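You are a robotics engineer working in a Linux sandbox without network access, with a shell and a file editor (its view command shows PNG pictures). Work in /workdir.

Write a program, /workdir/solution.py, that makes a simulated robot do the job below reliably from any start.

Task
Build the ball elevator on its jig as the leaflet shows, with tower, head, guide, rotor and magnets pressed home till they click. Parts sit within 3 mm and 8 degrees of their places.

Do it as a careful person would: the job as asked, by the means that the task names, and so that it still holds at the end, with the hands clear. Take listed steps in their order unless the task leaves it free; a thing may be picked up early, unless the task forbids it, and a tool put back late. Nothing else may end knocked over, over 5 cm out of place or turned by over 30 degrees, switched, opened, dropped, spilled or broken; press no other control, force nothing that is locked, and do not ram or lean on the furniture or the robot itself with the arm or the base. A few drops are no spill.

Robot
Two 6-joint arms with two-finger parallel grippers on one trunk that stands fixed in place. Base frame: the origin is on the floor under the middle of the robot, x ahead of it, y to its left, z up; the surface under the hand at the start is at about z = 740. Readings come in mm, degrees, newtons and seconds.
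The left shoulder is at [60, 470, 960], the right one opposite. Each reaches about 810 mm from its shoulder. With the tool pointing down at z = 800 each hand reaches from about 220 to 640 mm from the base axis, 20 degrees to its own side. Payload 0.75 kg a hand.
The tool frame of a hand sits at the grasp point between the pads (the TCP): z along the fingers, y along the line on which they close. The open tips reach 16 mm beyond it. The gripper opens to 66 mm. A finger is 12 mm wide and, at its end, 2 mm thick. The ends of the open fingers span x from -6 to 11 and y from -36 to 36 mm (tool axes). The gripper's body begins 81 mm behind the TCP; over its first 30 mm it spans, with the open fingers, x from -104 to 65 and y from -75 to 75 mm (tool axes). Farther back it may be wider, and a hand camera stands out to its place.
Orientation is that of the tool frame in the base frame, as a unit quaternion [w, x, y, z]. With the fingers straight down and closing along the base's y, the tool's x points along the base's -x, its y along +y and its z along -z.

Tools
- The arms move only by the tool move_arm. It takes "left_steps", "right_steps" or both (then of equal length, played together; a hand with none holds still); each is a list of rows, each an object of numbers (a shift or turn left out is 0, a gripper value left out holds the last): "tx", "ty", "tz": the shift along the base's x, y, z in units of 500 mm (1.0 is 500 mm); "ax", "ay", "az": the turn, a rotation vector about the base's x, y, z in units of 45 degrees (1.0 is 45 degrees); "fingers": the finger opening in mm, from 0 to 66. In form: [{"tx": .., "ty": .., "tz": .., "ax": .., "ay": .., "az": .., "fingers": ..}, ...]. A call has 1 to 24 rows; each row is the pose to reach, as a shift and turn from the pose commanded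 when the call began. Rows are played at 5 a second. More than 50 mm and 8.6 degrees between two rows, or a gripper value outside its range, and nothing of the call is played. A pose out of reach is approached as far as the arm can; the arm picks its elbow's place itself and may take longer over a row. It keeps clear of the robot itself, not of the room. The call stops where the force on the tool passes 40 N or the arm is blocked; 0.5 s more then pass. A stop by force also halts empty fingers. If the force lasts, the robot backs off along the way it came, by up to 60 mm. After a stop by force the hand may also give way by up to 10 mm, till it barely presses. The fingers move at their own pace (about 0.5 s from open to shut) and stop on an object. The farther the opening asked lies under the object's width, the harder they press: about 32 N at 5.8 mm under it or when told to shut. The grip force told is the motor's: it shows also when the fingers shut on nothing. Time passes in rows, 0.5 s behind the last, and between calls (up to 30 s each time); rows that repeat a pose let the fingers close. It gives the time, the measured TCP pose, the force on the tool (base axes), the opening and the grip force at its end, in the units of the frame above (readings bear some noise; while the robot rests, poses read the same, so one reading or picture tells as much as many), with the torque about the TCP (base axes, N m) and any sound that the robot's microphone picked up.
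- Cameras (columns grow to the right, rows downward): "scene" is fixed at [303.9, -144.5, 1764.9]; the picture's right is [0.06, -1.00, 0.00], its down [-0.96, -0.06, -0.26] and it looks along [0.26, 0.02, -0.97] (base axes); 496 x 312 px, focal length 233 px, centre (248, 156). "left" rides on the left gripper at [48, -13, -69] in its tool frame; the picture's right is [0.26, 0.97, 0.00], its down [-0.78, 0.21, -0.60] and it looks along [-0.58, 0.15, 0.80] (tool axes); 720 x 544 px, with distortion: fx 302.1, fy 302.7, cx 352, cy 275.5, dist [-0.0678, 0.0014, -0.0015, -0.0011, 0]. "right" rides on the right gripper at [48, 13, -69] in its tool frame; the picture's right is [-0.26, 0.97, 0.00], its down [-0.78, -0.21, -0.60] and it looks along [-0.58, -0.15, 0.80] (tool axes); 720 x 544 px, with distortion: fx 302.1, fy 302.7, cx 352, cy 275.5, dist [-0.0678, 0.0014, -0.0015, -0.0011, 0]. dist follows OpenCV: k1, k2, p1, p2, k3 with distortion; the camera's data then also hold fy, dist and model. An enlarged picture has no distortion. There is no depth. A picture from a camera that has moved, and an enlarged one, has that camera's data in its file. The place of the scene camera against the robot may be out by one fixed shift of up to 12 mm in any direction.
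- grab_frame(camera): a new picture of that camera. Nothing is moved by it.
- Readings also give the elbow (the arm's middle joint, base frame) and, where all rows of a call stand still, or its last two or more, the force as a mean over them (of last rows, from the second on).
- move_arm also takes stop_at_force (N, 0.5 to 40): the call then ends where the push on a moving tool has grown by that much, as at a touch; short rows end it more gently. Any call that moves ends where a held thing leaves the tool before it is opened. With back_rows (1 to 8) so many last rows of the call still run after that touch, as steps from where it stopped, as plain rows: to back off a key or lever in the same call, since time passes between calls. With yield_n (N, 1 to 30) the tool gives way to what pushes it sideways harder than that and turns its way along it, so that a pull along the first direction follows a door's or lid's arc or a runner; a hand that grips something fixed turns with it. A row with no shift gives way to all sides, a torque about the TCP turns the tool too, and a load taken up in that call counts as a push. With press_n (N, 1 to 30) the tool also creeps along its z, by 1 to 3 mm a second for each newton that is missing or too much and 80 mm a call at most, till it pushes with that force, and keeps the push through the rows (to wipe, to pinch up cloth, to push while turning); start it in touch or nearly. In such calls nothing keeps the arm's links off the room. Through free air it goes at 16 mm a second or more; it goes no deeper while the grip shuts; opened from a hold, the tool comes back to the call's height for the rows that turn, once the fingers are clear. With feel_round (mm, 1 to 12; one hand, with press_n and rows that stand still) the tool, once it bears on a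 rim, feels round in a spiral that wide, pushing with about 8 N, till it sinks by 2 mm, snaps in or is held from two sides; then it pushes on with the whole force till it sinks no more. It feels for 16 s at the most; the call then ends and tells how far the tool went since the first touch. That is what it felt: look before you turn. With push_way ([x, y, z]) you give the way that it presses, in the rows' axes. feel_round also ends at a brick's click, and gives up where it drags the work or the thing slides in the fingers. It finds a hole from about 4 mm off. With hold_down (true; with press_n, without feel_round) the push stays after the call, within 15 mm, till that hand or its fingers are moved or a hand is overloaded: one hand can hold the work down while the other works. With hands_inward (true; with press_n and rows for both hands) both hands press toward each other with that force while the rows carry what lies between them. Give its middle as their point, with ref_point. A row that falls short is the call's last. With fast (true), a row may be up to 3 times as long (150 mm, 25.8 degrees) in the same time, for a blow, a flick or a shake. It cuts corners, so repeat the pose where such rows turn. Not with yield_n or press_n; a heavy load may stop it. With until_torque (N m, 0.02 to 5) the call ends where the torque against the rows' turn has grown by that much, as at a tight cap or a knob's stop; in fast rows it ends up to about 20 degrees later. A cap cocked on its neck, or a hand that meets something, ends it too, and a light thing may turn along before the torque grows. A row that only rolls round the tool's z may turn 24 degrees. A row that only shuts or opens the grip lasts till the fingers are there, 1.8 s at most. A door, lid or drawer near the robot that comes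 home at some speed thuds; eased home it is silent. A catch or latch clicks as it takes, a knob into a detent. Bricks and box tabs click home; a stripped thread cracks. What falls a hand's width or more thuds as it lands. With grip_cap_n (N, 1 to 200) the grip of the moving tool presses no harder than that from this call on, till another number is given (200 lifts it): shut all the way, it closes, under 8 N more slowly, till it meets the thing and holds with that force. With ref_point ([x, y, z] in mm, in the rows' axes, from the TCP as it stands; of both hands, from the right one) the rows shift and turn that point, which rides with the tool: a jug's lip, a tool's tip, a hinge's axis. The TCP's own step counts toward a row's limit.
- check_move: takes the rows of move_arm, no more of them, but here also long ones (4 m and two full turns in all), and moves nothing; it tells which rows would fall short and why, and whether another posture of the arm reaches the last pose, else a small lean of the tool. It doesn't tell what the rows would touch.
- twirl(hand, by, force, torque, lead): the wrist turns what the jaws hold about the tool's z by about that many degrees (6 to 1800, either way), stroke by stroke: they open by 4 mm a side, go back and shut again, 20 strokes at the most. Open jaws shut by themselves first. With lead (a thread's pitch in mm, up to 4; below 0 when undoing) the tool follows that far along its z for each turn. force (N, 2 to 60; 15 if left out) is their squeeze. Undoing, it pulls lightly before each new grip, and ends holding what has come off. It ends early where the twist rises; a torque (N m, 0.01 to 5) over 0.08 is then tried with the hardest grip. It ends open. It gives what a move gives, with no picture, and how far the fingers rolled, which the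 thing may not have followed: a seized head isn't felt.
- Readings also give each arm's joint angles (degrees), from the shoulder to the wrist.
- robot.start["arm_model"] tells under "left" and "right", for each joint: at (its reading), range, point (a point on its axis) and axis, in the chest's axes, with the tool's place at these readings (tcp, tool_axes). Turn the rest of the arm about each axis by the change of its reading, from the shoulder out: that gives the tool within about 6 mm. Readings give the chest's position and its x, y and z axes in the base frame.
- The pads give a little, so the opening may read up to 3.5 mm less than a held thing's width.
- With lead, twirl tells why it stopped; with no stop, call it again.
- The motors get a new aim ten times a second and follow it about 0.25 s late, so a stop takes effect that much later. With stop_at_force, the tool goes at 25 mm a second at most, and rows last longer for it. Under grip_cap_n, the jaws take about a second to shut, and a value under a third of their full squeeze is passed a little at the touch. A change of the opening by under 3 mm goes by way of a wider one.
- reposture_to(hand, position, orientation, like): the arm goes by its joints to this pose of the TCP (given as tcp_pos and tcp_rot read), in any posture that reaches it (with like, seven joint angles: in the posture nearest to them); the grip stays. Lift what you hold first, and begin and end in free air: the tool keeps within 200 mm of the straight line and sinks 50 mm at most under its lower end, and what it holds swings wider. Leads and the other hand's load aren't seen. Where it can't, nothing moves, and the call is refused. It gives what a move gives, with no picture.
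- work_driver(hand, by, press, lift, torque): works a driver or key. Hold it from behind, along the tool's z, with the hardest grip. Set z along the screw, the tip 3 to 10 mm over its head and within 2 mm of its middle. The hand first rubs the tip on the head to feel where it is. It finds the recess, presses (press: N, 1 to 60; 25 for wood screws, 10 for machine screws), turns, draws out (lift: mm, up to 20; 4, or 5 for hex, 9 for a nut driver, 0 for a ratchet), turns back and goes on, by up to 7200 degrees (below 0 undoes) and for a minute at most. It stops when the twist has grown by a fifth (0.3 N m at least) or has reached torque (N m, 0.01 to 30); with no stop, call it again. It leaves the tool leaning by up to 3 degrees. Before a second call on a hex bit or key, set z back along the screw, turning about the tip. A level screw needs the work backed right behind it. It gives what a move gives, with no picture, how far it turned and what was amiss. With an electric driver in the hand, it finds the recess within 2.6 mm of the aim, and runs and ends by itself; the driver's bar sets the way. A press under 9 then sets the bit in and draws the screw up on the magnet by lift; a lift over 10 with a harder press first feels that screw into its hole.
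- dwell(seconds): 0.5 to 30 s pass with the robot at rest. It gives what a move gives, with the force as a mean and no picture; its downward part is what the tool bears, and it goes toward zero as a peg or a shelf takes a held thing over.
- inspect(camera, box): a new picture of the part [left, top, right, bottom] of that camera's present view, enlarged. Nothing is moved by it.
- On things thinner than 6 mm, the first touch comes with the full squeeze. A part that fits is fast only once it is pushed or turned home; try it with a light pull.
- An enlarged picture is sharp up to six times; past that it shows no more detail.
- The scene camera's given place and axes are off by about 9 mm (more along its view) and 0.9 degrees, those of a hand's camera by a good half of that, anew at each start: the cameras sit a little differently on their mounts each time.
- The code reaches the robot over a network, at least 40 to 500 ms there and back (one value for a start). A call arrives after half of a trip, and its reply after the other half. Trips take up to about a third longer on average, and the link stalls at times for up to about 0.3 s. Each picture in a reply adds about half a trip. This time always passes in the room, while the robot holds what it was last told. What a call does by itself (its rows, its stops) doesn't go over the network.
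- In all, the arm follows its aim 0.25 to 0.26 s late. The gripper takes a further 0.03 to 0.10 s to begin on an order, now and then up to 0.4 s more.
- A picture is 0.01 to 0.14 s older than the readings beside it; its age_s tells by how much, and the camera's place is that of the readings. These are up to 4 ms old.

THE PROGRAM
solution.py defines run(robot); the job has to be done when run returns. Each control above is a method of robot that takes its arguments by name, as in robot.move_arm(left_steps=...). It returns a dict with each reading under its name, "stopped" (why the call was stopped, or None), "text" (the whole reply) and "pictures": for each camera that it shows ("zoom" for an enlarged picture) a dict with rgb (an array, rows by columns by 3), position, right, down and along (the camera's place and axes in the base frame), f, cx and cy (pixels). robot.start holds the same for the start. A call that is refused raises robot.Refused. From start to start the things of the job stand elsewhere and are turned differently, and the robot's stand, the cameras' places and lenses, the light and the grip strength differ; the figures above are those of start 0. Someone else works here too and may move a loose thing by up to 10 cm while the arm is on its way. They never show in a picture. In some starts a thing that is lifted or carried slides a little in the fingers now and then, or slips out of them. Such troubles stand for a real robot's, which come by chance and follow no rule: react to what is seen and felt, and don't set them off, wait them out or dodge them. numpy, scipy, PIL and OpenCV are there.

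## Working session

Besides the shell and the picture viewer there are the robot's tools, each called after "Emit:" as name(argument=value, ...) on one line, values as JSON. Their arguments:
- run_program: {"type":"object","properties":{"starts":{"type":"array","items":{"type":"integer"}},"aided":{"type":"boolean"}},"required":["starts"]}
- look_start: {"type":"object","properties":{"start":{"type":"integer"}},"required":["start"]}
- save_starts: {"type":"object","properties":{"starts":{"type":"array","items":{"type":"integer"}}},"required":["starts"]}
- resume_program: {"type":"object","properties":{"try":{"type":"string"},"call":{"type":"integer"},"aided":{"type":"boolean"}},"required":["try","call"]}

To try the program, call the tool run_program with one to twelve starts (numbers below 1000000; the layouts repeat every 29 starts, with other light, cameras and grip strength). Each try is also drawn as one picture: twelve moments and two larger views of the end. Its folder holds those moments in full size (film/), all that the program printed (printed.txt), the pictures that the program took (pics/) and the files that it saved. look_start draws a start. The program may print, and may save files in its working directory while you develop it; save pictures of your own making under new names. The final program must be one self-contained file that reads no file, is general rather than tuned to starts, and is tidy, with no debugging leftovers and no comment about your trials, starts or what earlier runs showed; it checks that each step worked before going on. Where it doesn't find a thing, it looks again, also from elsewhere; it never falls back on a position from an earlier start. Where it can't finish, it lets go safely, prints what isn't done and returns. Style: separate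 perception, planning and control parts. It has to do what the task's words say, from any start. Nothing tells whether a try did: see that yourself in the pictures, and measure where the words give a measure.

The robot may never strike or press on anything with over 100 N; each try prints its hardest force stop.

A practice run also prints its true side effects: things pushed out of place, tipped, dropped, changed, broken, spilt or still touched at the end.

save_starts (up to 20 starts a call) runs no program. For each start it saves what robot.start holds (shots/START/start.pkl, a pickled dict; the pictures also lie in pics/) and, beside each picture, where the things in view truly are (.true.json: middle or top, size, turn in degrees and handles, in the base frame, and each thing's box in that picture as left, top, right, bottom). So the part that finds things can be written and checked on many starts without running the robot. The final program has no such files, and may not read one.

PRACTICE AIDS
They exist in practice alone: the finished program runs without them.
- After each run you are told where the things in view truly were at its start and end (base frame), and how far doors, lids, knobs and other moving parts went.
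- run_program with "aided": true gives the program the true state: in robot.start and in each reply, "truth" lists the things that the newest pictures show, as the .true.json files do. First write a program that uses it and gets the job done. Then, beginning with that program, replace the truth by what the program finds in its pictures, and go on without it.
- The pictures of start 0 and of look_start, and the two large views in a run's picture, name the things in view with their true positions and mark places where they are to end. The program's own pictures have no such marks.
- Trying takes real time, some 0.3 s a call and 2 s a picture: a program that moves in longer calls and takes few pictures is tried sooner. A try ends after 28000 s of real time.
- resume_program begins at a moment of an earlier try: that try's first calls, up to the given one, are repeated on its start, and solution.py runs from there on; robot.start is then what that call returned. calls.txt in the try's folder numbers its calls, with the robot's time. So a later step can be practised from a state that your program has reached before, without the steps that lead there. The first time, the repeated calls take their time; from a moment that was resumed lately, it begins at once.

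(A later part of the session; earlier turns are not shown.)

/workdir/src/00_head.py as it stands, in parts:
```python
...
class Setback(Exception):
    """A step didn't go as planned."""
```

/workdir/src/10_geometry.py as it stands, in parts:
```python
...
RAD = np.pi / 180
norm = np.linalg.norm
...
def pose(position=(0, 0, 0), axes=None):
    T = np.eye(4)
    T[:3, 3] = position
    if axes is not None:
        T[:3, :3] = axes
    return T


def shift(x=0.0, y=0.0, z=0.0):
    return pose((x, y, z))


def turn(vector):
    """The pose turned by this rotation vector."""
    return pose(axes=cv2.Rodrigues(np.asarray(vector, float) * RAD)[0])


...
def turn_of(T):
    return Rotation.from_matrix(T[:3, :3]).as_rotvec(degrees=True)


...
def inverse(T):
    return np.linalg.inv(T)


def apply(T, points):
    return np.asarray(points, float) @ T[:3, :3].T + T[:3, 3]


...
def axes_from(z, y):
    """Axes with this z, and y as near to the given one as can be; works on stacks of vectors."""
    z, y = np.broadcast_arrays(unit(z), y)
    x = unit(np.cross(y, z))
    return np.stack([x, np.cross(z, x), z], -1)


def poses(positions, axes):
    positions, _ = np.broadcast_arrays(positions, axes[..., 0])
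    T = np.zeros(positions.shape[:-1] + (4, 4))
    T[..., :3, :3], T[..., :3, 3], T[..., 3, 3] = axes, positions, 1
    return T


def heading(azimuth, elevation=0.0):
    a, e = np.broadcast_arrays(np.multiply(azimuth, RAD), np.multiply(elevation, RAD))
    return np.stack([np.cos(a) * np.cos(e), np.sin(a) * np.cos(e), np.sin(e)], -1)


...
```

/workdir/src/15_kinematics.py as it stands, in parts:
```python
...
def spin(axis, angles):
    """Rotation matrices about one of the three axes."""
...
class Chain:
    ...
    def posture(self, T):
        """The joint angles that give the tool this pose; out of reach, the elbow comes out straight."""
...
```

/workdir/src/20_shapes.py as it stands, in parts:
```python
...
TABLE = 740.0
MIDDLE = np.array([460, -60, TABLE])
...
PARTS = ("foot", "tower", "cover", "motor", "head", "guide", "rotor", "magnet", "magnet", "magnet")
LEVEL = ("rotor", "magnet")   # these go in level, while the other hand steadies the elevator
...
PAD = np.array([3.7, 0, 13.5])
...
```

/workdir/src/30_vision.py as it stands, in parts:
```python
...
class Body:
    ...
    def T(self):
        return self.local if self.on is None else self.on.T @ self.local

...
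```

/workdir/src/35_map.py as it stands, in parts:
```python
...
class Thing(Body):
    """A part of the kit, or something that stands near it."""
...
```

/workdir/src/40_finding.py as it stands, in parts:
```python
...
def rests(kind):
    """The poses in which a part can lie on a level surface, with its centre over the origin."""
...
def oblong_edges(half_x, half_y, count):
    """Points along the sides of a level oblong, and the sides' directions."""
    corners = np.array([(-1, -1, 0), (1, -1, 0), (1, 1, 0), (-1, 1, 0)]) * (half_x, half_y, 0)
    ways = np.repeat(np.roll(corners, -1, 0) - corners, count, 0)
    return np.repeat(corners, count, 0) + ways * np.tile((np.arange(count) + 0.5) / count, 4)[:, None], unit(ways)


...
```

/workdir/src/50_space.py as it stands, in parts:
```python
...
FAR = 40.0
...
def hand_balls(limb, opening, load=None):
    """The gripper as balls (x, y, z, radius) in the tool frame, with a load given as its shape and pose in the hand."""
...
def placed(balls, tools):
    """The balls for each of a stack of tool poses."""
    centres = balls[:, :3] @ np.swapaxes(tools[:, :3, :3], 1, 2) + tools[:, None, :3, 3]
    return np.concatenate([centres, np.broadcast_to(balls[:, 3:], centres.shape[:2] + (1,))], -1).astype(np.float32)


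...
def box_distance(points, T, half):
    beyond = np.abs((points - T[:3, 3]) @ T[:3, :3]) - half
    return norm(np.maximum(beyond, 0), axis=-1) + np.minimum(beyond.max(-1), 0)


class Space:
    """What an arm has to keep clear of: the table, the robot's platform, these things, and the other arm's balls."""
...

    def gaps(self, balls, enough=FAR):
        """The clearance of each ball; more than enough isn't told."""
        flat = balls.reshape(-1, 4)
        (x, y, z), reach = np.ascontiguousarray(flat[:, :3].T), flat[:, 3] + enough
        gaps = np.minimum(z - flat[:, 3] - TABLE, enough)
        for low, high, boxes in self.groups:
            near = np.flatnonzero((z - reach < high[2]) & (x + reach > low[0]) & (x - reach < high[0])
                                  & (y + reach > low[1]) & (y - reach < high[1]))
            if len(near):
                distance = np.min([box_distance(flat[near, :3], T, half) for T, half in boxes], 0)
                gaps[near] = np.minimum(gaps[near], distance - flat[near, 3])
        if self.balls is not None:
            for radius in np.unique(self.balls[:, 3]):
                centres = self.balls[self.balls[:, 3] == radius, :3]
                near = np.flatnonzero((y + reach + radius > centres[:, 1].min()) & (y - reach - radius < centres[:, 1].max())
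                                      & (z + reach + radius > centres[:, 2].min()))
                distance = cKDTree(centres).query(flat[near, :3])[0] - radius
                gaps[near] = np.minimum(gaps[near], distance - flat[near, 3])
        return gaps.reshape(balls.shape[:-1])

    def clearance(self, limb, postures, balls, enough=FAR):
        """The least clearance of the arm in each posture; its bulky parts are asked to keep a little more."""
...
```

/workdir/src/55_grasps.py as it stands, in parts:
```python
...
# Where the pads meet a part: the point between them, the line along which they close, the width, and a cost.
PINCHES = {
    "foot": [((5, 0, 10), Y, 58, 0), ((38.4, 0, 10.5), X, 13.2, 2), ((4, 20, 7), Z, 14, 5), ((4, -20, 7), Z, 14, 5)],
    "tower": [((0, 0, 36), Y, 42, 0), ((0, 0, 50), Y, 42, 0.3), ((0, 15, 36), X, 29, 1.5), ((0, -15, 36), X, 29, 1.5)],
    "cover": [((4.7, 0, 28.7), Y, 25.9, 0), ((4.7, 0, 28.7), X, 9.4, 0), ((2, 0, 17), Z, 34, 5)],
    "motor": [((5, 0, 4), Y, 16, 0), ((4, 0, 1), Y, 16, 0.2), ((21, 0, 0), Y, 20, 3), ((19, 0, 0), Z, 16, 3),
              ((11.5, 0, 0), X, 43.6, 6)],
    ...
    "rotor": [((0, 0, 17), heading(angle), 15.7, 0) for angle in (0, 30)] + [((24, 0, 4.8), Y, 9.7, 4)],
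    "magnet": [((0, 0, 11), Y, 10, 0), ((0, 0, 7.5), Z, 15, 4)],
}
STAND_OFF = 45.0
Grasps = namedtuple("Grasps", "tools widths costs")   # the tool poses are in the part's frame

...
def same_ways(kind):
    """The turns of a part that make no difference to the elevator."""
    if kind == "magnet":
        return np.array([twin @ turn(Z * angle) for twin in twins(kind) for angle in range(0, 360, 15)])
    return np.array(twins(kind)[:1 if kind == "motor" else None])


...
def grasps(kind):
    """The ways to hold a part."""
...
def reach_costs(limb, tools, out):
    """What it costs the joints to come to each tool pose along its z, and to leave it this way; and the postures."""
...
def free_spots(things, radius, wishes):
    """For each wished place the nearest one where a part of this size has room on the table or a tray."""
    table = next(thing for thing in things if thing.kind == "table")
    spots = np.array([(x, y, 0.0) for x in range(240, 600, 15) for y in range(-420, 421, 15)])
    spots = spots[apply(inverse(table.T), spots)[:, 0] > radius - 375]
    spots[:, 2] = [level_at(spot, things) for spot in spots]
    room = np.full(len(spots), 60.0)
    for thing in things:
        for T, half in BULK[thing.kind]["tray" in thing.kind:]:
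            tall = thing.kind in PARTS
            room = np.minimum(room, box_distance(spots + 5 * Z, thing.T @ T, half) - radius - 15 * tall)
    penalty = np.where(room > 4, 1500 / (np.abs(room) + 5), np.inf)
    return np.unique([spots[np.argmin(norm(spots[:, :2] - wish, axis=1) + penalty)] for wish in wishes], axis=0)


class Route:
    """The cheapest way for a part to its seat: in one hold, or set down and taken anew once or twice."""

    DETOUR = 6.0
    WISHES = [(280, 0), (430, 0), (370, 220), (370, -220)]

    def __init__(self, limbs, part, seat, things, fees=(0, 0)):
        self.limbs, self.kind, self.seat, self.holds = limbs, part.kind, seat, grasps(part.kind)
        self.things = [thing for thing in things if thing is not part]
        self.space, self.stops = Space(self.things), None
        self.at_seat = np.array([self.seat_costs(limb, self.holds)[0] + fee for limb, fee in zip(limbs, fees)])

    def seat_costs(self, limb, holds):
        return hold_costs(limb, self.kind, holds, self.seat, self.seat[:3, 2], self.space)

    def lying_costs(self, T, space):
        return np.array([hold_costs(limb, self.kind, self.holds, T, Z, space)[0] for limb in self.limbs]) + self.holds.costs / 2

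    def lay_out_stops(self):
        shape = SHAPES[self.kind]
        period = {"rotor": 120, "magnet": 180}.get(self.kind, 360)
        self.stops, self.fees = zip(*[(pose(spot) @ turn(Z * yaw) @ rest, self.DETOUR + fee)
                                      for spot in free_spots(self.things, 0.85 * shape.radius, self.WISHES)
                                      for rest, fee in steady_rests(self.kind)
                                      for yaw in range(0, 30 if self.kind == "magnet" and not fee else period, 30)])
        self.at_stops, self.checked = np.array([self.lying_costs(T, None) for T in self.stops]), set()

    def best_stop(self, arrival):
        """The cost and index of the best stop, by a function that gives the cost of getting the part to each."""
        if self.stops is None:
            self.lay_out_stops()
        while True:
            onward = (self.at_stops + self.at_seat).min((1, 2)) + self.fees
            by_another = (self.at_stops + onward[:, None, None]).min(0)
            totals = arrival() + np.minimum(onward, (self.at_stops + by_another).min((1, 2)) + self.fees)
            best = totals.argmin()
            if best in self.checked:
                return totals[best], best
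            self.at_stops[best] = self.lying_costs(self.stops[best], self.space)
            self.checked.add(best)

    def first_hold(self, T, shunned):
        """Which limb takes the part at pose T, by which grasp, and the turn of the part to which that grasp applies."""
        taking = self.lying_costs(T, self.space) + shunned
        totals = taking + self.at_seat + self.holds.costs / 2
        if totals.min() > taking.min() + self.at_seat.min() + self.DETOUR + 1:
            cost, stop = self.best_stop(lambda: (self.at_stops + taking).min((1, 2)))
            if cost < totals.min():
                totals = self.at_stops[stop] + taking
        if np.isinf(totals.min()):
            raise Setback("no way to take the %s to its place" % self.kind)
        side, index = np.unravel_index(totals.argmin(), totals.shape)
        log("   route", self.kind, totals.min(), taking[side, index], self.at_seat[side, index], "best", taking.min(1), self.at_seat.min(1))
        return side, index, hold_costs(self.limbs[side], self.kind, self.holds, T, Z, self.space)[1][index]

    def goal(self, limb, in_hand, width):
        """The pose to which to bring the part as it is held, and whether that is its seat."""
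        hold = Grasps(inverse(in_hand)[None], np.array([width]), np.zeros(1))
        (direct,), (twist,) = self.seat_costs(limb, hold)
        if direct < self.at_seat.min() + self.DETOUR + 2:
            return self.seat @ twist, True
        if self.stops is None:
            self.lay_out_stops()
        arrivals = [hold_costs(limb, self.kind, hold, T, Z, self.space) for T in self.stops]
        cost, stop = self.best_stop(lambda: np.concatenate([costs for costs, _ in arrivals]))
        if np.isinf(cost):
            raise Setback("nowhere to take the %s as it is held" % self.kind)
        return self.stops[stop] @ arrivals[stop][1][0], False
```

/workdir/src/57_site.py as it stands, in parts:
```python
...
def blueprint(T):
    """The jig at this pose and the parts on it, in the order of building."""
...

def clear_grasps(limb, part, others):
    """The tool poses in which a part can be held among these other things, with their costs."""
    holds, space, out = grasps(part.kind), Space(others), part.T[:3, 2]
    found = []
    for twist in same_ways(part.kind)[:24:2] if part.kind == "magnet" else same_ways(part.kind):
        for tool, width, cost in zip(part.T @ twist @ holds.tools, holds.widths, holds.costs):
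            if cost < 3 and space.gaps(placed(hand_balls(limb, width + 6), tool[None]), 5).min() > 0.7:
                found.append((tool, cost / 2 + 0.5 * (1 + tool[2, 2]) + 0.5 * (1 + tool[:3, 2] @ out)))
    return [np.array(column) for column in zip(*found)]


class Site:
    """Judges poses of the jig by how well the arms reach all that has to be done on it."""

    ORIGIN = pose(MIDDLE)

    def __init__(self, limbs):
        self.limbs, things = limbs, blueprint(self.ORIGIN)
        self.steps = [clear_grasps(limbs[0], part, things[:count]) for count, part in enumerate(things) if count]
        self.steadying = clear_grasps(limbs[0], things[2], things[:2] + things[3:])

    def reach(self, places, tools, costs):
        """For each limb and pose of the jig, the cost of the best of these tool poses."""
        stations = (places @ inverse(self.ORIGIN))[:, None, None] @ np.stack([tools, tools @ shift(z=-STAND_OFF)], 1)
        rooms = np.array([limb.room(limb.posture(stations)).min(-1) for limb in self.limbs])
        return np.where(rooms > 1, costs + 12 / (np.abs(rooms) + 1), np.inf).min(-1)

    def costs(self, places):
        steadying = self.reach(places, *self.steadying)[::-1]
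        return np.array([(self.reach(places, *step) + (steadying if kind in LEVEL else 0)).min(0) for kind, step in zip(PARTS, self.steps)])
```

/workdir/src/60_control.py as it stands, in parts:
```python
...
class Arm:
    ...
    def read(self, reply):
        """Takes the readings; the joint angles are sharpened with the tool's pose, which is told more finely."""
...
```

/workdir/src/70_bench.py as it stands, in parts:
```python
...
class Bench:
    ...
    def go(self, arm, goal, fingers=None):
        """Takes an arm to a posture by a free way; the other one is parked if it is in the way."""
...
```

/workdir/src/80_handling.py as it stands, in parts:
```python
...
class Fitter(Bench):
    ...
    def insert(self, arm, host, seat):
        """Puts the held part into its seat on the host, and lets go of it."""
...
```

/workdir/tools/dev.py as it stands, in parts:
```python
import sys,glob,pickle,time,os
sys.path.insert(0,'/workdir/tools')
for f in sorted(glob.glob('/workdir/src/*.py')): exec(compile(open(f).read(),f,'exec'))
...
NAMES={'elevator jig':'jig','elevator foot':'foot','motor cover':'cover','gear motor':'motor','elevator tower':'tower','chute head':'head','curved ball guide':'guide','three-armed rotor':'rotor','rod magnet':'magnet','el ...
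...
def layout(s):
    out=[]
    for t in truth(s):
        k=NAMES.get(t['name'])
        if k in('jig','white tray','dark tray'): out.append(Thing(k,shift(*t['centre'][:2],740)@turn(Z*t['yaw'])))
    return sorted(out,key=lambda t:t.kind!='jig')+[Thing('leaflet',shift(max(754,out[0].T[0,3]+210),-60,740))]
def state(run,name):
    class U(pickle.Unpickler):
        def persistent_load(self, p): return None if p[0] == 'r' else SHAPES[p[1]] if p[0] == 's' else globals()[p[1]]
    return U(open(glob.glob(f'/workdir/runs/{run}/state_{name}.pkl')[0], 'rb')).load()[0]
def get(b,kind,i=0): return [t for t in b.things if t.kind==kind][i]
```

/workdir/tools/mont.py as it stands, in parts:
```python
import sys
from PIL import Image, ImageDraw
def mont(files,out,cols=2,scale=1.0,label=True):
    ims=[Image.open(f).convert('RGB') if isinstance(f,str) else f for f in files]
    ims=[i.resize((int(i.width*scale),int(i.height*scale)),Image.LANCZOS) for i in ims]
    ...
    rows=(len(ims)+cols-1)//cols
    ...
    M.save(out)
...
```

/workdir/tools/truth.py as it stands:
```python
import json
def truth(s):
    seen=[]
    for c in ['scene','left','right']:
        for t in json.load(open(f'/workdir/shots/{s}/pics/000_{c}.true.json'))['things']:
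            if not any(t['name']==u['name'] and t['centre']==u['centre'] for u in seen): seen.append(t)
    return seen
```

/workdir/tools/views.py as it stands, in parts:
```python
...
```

```bash
cd /workdir && export OMP_NUM_THREADS=1; cat > tmp/e.py <<'E'
import sys;sys.path.insert(0,'/workdir/tools');from ed import ed
ed('55','''PINCHES = {
''','''PINCHES = {
    "jig": [((0, 42.2 * side, 14), Y, 25.5, 0) for side in (1, -1)] + [((60.3 * side, 0, 14), X, 29.5, 2) for side in (1, -1)],
''','[((0, 0, 11), Y, 10, 0), (','[((0, 0, 12), Y, 10, 0), ((0, 0, 13.2), Y, 10, 0.7), (',
'''            tall = thing.kind in PARTS
            room = np.minimum(room, box_distance(spots + 5 * Z, thing.T @ T, half) - radius - 15 * tall)
''','''            room = np.minimum(room, box_distance(spots + 5 * Z, thing.T @ T, half) - radius - 15 * (thing.kind in PINCHES))
''',
('class Route','    def seat_costs'),'''class Route:
    """The cheapest way for a part to its seat: in one hold, or set down and taken anew once or twice.

    Without a seat, the part is only put aside.
    """

    DETOUR = 6.0
    WISHES = [(280, 0), (430, 0), (370, 220), (370, -220)]

    def __init__(self, limbs, part, seat, things, fees=(0, 0), reserved=()):
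        """The fees are for putting the part in with each limb; it isn't set down where the reserved things are to go."""
        self.limbs, self.kind, self.seat, self.holds = limbs, part.kind, seat, grasps(part.kind)
        others = [thing for thing in things if thing is not part]
        self.space, self.things, self.stops = Space(others), others + list(reserved), None
        self.at_seat = np.zeros((2, len(self.holds.costs)))
        if seat is not None:
            self.at_seat = np.array([self.seat_costs(limb, self.holds)[0] + fee for limb, fee in zip(limbs, fees)])
            self.at_seat += np.where(self.holds.costs < ONLY_TO_CARRY, self.holds.costs / 2, np.inf)

''',
'''        totals = taking + self.at_seat + self.holds.costs / 2
''','''        totals = taking + (np.inf if self.seat is None else self.at_seat)
''',
'''        if np.isinf(totals.min()):
            raise Setback("no way to take the %s to its place" % self.kind)
''','''        if np.isinf(totals.min()):
            return None
''',
'''and the turn of the part to which that grasp applies."""''','''and with which turn of the part; or None."""''',
('    def goal(self','        if self.stops is None:\n            self.lay_out_stops()\n        arrivals'),'''    def goal(self, limb, in_hand, width, may_fit):
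        """The pose to which to bring the part as it is held, and whether that is its seat."""
        hold = Grasps(inverse(in_hand)[None], np.array([width]), np.zeros(1))
        if may_fit and self.seat is not None:
            (direct,), (twist,) = self.seat_costs(limb, hold)
            if direct + self.seat_fees[self.limbs.index(limb)] < self.at_seat.min() + self.DETOUR + 2:
                return self.seat @ twist, True
''',
'self.at_seat = np.zeros((2, len(self.holds.costs)))','self.at_seat, self.seat_fees = np.zeros((2, len(self.holds.costs))), fees',
'STAND_OFF = 45.0\n','ONLY_TO_CARRY = 3   # a pinch that costs so much isn\'t used to put the part in\nSTAND_OFF = 45.0\n')
open('/workdir/src/55_grasps.py','a').write('''

def rake_stroke(limbs, part, things, length=55):
    """A stroke with the fingertips that draws a part to a handier place: the limb, the opening and the tool poses."""
    space, own = Space([thing for thing in things if thing is not part]), Space([part])
    skin, middle = apply(part.T, part.shape.skin), apply(part.T, part.shape.middle)
    options = []
    for side, azimuth, lean, roll in itertools.product((0, 1), range(0, 360, 30), (0, 25, 40, 52), (1, -1)):
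        limb, way = limbs[side], heading(azimuth)
        opening = 0.35 * np.ptp(skin @ np.cross(Z, way))
        balls = hand_balls(limb, opening)
        tool = pose(np.r_[middle[:2], skin[:, 2].min() + 4 + lean / 15], axes_from(heading(azimuth + 180, lean - 90), roll * np.cross(Z, way)))
        starts = np.array([pose(-way * back) @ tool @ pose(-PAD) for back in range(110, 0, -3)])
        start = starts[max(0, np.argmax(own.gaps(placed(balls, starts), 2).min(1) < 1) - 3)]
        tools = np.array([pose(way * along + Z * up) @ start for along, up in
                          ((-8, 45), (0, 0), (length / 2, 0), (length + 8, 0), (length - 4, 6), (length - 12, 45))])
        postures = limb.posture(tools)
        if limb.room(postures).min() > 0 and space.clearance(limb, postures, balls, 2).min() > 1:
            rooms = [space.gaps(np.pad(skin + way * along + Z, ((0, 0), (0, 1))), 25, False).min() for along in range(11, length + 1, 11)]
            reach = min(norm((middle + way * length - each.shoulder)[:2]) for each in limbs)
            options.append((abs(reach - 450) / 25 - rooms[-1] / 10 + 5 * np.sum(np.less(rooms, 0)) + lean / 60, side, opening, tools))
    if not options:
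        raise Setback("the %s can't be reached" % part.kind)
    return min(options, key=first)[1:]
''')
ed('50','def gaps(self, balls, enough=FAR):','def gaps(self, balls, enough=FAR, table=True):',
'gaps = np.minimum(z - flat[:, 3] - TABLE, enough)','gaps = np.minimum(z - flat[:, 3] - TABLE * table, enough)')
ed('57',('def clear_grasps',None),'''def clear_grasps(limb, part, others):
    """The tool poses in which a part can be put in among these other things, and their costs."""
    holds, space, found = grasps(part.kind), Space(others), []
    for twist in same_ways(part.kind)[:24:2] if part.kind == "magnet" else same_ways(part.kind):
        for tool, width, cost in zip(part.T @ twist @ holds.tools, holds.widths, holds.costs):
            if cost < ONLY_TO_CARRY and space.gaps(placed(hand_balls(limb, width + 6) * (1, 1, 1, 1.3), tool[None]), 5).min() > 1:
                found.append((tool, cost / 2 + 0.5 * (1 + tool[2, 2]) + 0.5 * (1 + tool[:3, 2] @ part.T[:3, 2])))
    return [np.array(column) for column in zip(*found)]


def on_table(places):
    """Poses on the table for a stack of (x, y, yaw)."""
    return poses(np.insert(places[..., :2], 2, TABLE, axis=-1), spin(2, places[..., 2]))


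def jig_gaps(places, points):
    """How far the jig, at each of these places, stays from the nearest of the points, seen from above."""
    local = (points[:, :2] - places[..., None, :2]) @ spin(2, places[..., 2])[..., :2, :2]
    return (norm(np.maximum(np.abs(local) - (67.5, 47.5), 0), axis=-1) - 7.5).min(-1)


class Site:
    """Judges places (x, y, yaw) of the jig by how well the arms reach all that has to be done on it."""

    def __init__(self, limbs):
        self.limbs, things = limbs, blueprint(pose(MIDDLE))
        self.steps = [clear_grasps(limbs[0], part, things[:count]) for count, part in enumerate(things) if count]
        self.steadying = clear_grasps(limbs[0], things[2], things[:2] + things[3:])

    def reach(self, places, tools, costs):
        """For each limb and place, the cost of the best of these tool poses."""
        stations = (on_table(places) @ pose(-MIDDLE))[:, None, None] @ np.stack([tools, tools @ shift(z=-STAND_OFF)], 1)
        rooms = np.array([limb.room(limb.posture(stations)).min(-1) for limb in self.limbs])
        return np.where(rooms > 2, costs + 12 / (np.abs(rooms) + 1), np.inf).min(-1)

    def costs(self, places):
        steadying = self.reach(places, *self.steadying)[::-1]
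        return sum((self.reach(places, *step) + (steadying if kind in LEVEL else 0)).min(0) for kind, step in zip(PARTS, self.steps))

    def way(self, jig, things):
        """The jig's poses on the way to the best place, and the loose parts in that way; none if it may stay."""
        here = np.r_[jig.T[:2, 3], turn_of(jig.T)[2]]
        table = next(thing for thing in things if thing.kind == "table")
        walls = np.vstack([apply(thing.T, oblong_edges(110, 110, 12)[0]) for thing in things if "tray" in thing.kind]
                          + [apply(table.T, [(-385, y, 0) for y in range(-300, 400, 20)])])
        parts = [thing for thing in things if thing.kind in PARTS]
        goals = np.array(list(itertools.product(range(280, 501, 20), range(-200, 141, 15), here[2] + np.arange(-140, 141, 10))))
        goals = goals[jig_gaps(goals, walls) > 6]
        prices = 1.5 + norm(goals[:, :2] - here[:2], axis=1) / 90 + np.abs(goals[:, 2] - here[2]) / 50
        prices += np.concatenate([self.costs(batch) for batch in np.array_split(goals, 40)])
        best = self.costs(here[None])[0], [], []
        shares = np.linspace(0, 1, 21)[:, None]
        for index in np.argsort(prices)[:400]:
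            for powers in ((1, 1, 1), (1, 1, 3), (3, 3, 1)):
                if prices[index] < best[0]:
                    path = here + (goals[index] - here) * shares ** powers
                    gaps = jig_gaps(path, walls)
                    blockers = [part for part in parts if self.blocks(jig_gaps(path, apply(part.T, part.shape.skin)))]
                    total = prices[index] + 3 * len(blockers) + 0.1 * max(powers) + 0.5 * max(0, min(gaps[0], 8) - gaps.min())
                    if total < best[0] and gaps.min() > min(gaps[0], 0) - 4:
                        best = total, on_table(path), blockers
        return best[1:]

    @staticmethod
    def blocks(gaps):
        return gaps[-1] < 14 or gaps.min() < min(8, gaps[0] - 1)


def jig_hold(limbs, path, space):
    """The limb and grasp that take the jig best along these poses, and how many of them they manage."""
    holds, options = grasps("jig"), []
    for (side, limb), index in itertools.product(enumerate(limbs), range(len(holds.costs))):
        tools = path @ holds.tools[index]
        costs, postures = reach_costs(limb, tools, Z)
        good = np.isfinite(costs) & np.r_[True, np.abs(np.diff(postures[:, 0], axis=0)).max(1) < 40]
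        if good[0]:
            balls = hand_balls(limb, holds.widths[index] + 14)
            good &= space.clearance(limb, postures[:, 0], balls, 5) > 4
            count = np.argmin(np.r_[good, False])
            if count > 2:
                options.append((costs[:count].max() + holds.costs[index] + 8 * (1 + tools[0, 2, 2]) - count / 4, side, index, count))
    if not options:
        raise Setback("the jig can't be reached")
    return min(options, key=first)[1:]
''')
E
python3 tmp/e.py; cat > tmp/site.py <<'E'
exec(open('/workdir/tools/dev.py').read())
b=state('026_start16','survey');limbs=[a.limb for a in b.arms]
t0=time.time();S=Site(limbs);print([len(s[1]) for s in S.steps],len(S.steadying[1]),time.time()-t0,len(grasps('jig').costs))
np.set_printoptions(precision=0);ims=[]
for s in range(19):
    L=layout(s)+[get(b,'table')]+[Thing(NAMES[t['name']],shift(*t['centre'][:2],740)@turn(Z*t['yaw'])@rests(NAMES[t['name']])[0]) for t in truth(s) if NAMES.get(t['name']) in PARTS]
    J=L[0].T;t0=time.time();path,bl=S.way(L[0],L);here=np.r_[J[:2,3],turn_of(J)[2]]
    if len(path):
        g=np.r_[path[-1][:2,3],turn_of(path[-1])[2]]
        try: h=jig_hold(limbs,path,Space([t for t in L[1:] if t not in bl]));h=(h[0],apply(grasps('jig').tools[h[1]],PAD),np.arccos(-grasps('jig').tools[h[1]][2,2])//RAD,h[2])
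        except Setback as e: h=[e]
        print(s,here,S.costs(here[None]),'->',g,S.costs(g[None]),[t.kind for t in bl],*h,round(time.time()-t0,1))
    else: print(s,here,S.costs(here[None]),'stay')
E
python3 tmp/site.py
```

```text
[24, 64, 66, 36, 65, 92, 61, 29, 199, 195] 15 2.890418291091919 88
0 [ 367. -129. -178.] [inf] -> [ 360. -125.  142.] [9.] [] 1 [ 0. 42. 14.] 0.0 21 1.9
1 [557. -22. -21.] [inf] -> [480. -35. -91.] [10.] [] 0 [ 0. 42. 14.] 30.0 19 2.5
2 [424. -82.  15.] [inf] -> [400. -95.  95.] [8.] [] 1 [  0. -42.  14.] 0.0 21 2.2
3 [ 523.    2. -133.] [21.] -> [440. -20. -93.] [9.] [] 1 [  0. -42.  14.] 30.0 21 2.9
4 [329. -53. 108.] [10.] -> [340. -50.  78.] [8.] [] 1 [ 0. 42. 14.] 0.0 21 2.1
5 [460.  10. -81.] [10.] stay
6 [544.  32.   2.] [inf] -> [440.  40.  92.] [9.] [] 1 [  0. -42.  14.] 40.0 21 2.3
7 [ 602. -115.  -12.] [inf] -> [440. -95. -82.] [9.] [] 1 [  0. -42.  14.] 19.0 21 2.7
8 [568. -97.  -6.] [inf] -> [460. -65. -86.] [9.] [] 1 [  0. -42.  14.] 10.0 21 2.9
9 [ 527.   19. -164.] [inf] -> [440. -20. -94.] [9.] [] 1 [ 0. 42. 14.] 30.0 21 2.6
10 [ 468.  -75. -153.] [inf] -> [420. -80. -83.] [8.] [] 1 [ 0. 42. 14.] 0.0 21 2.2
11 [539. -13. -78.] [26.] -> [440. -35. -88.] [9.] [] 1 [  0. -42.  14.] 19.0 18 2.8
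12 [610. -78. -95.] [inf] -> [440. -80. -85.] [9.] ['tower'] 1 [  0. -42.  14.] 29.0 21 4.1
13 [367. -54.  29.] [inf] -> [360. -50.  79.] [8.] [] 1 [  0. -42.  14.] 0.0 21 2.9
14 [ 454. -145.    9.] [inf] -> [ 440. -125.  -61.] [10.] [] 1 [  0. -42.  14.] 0.0 21 3.7
15 [ 464.   20. -100.] [10.] stay
16 [475.  -5. -90.] [11.] stay
17 [475.  -5. -90.] [11.] stay
18 [ 326. -190.  -53.] [9.] stay
```

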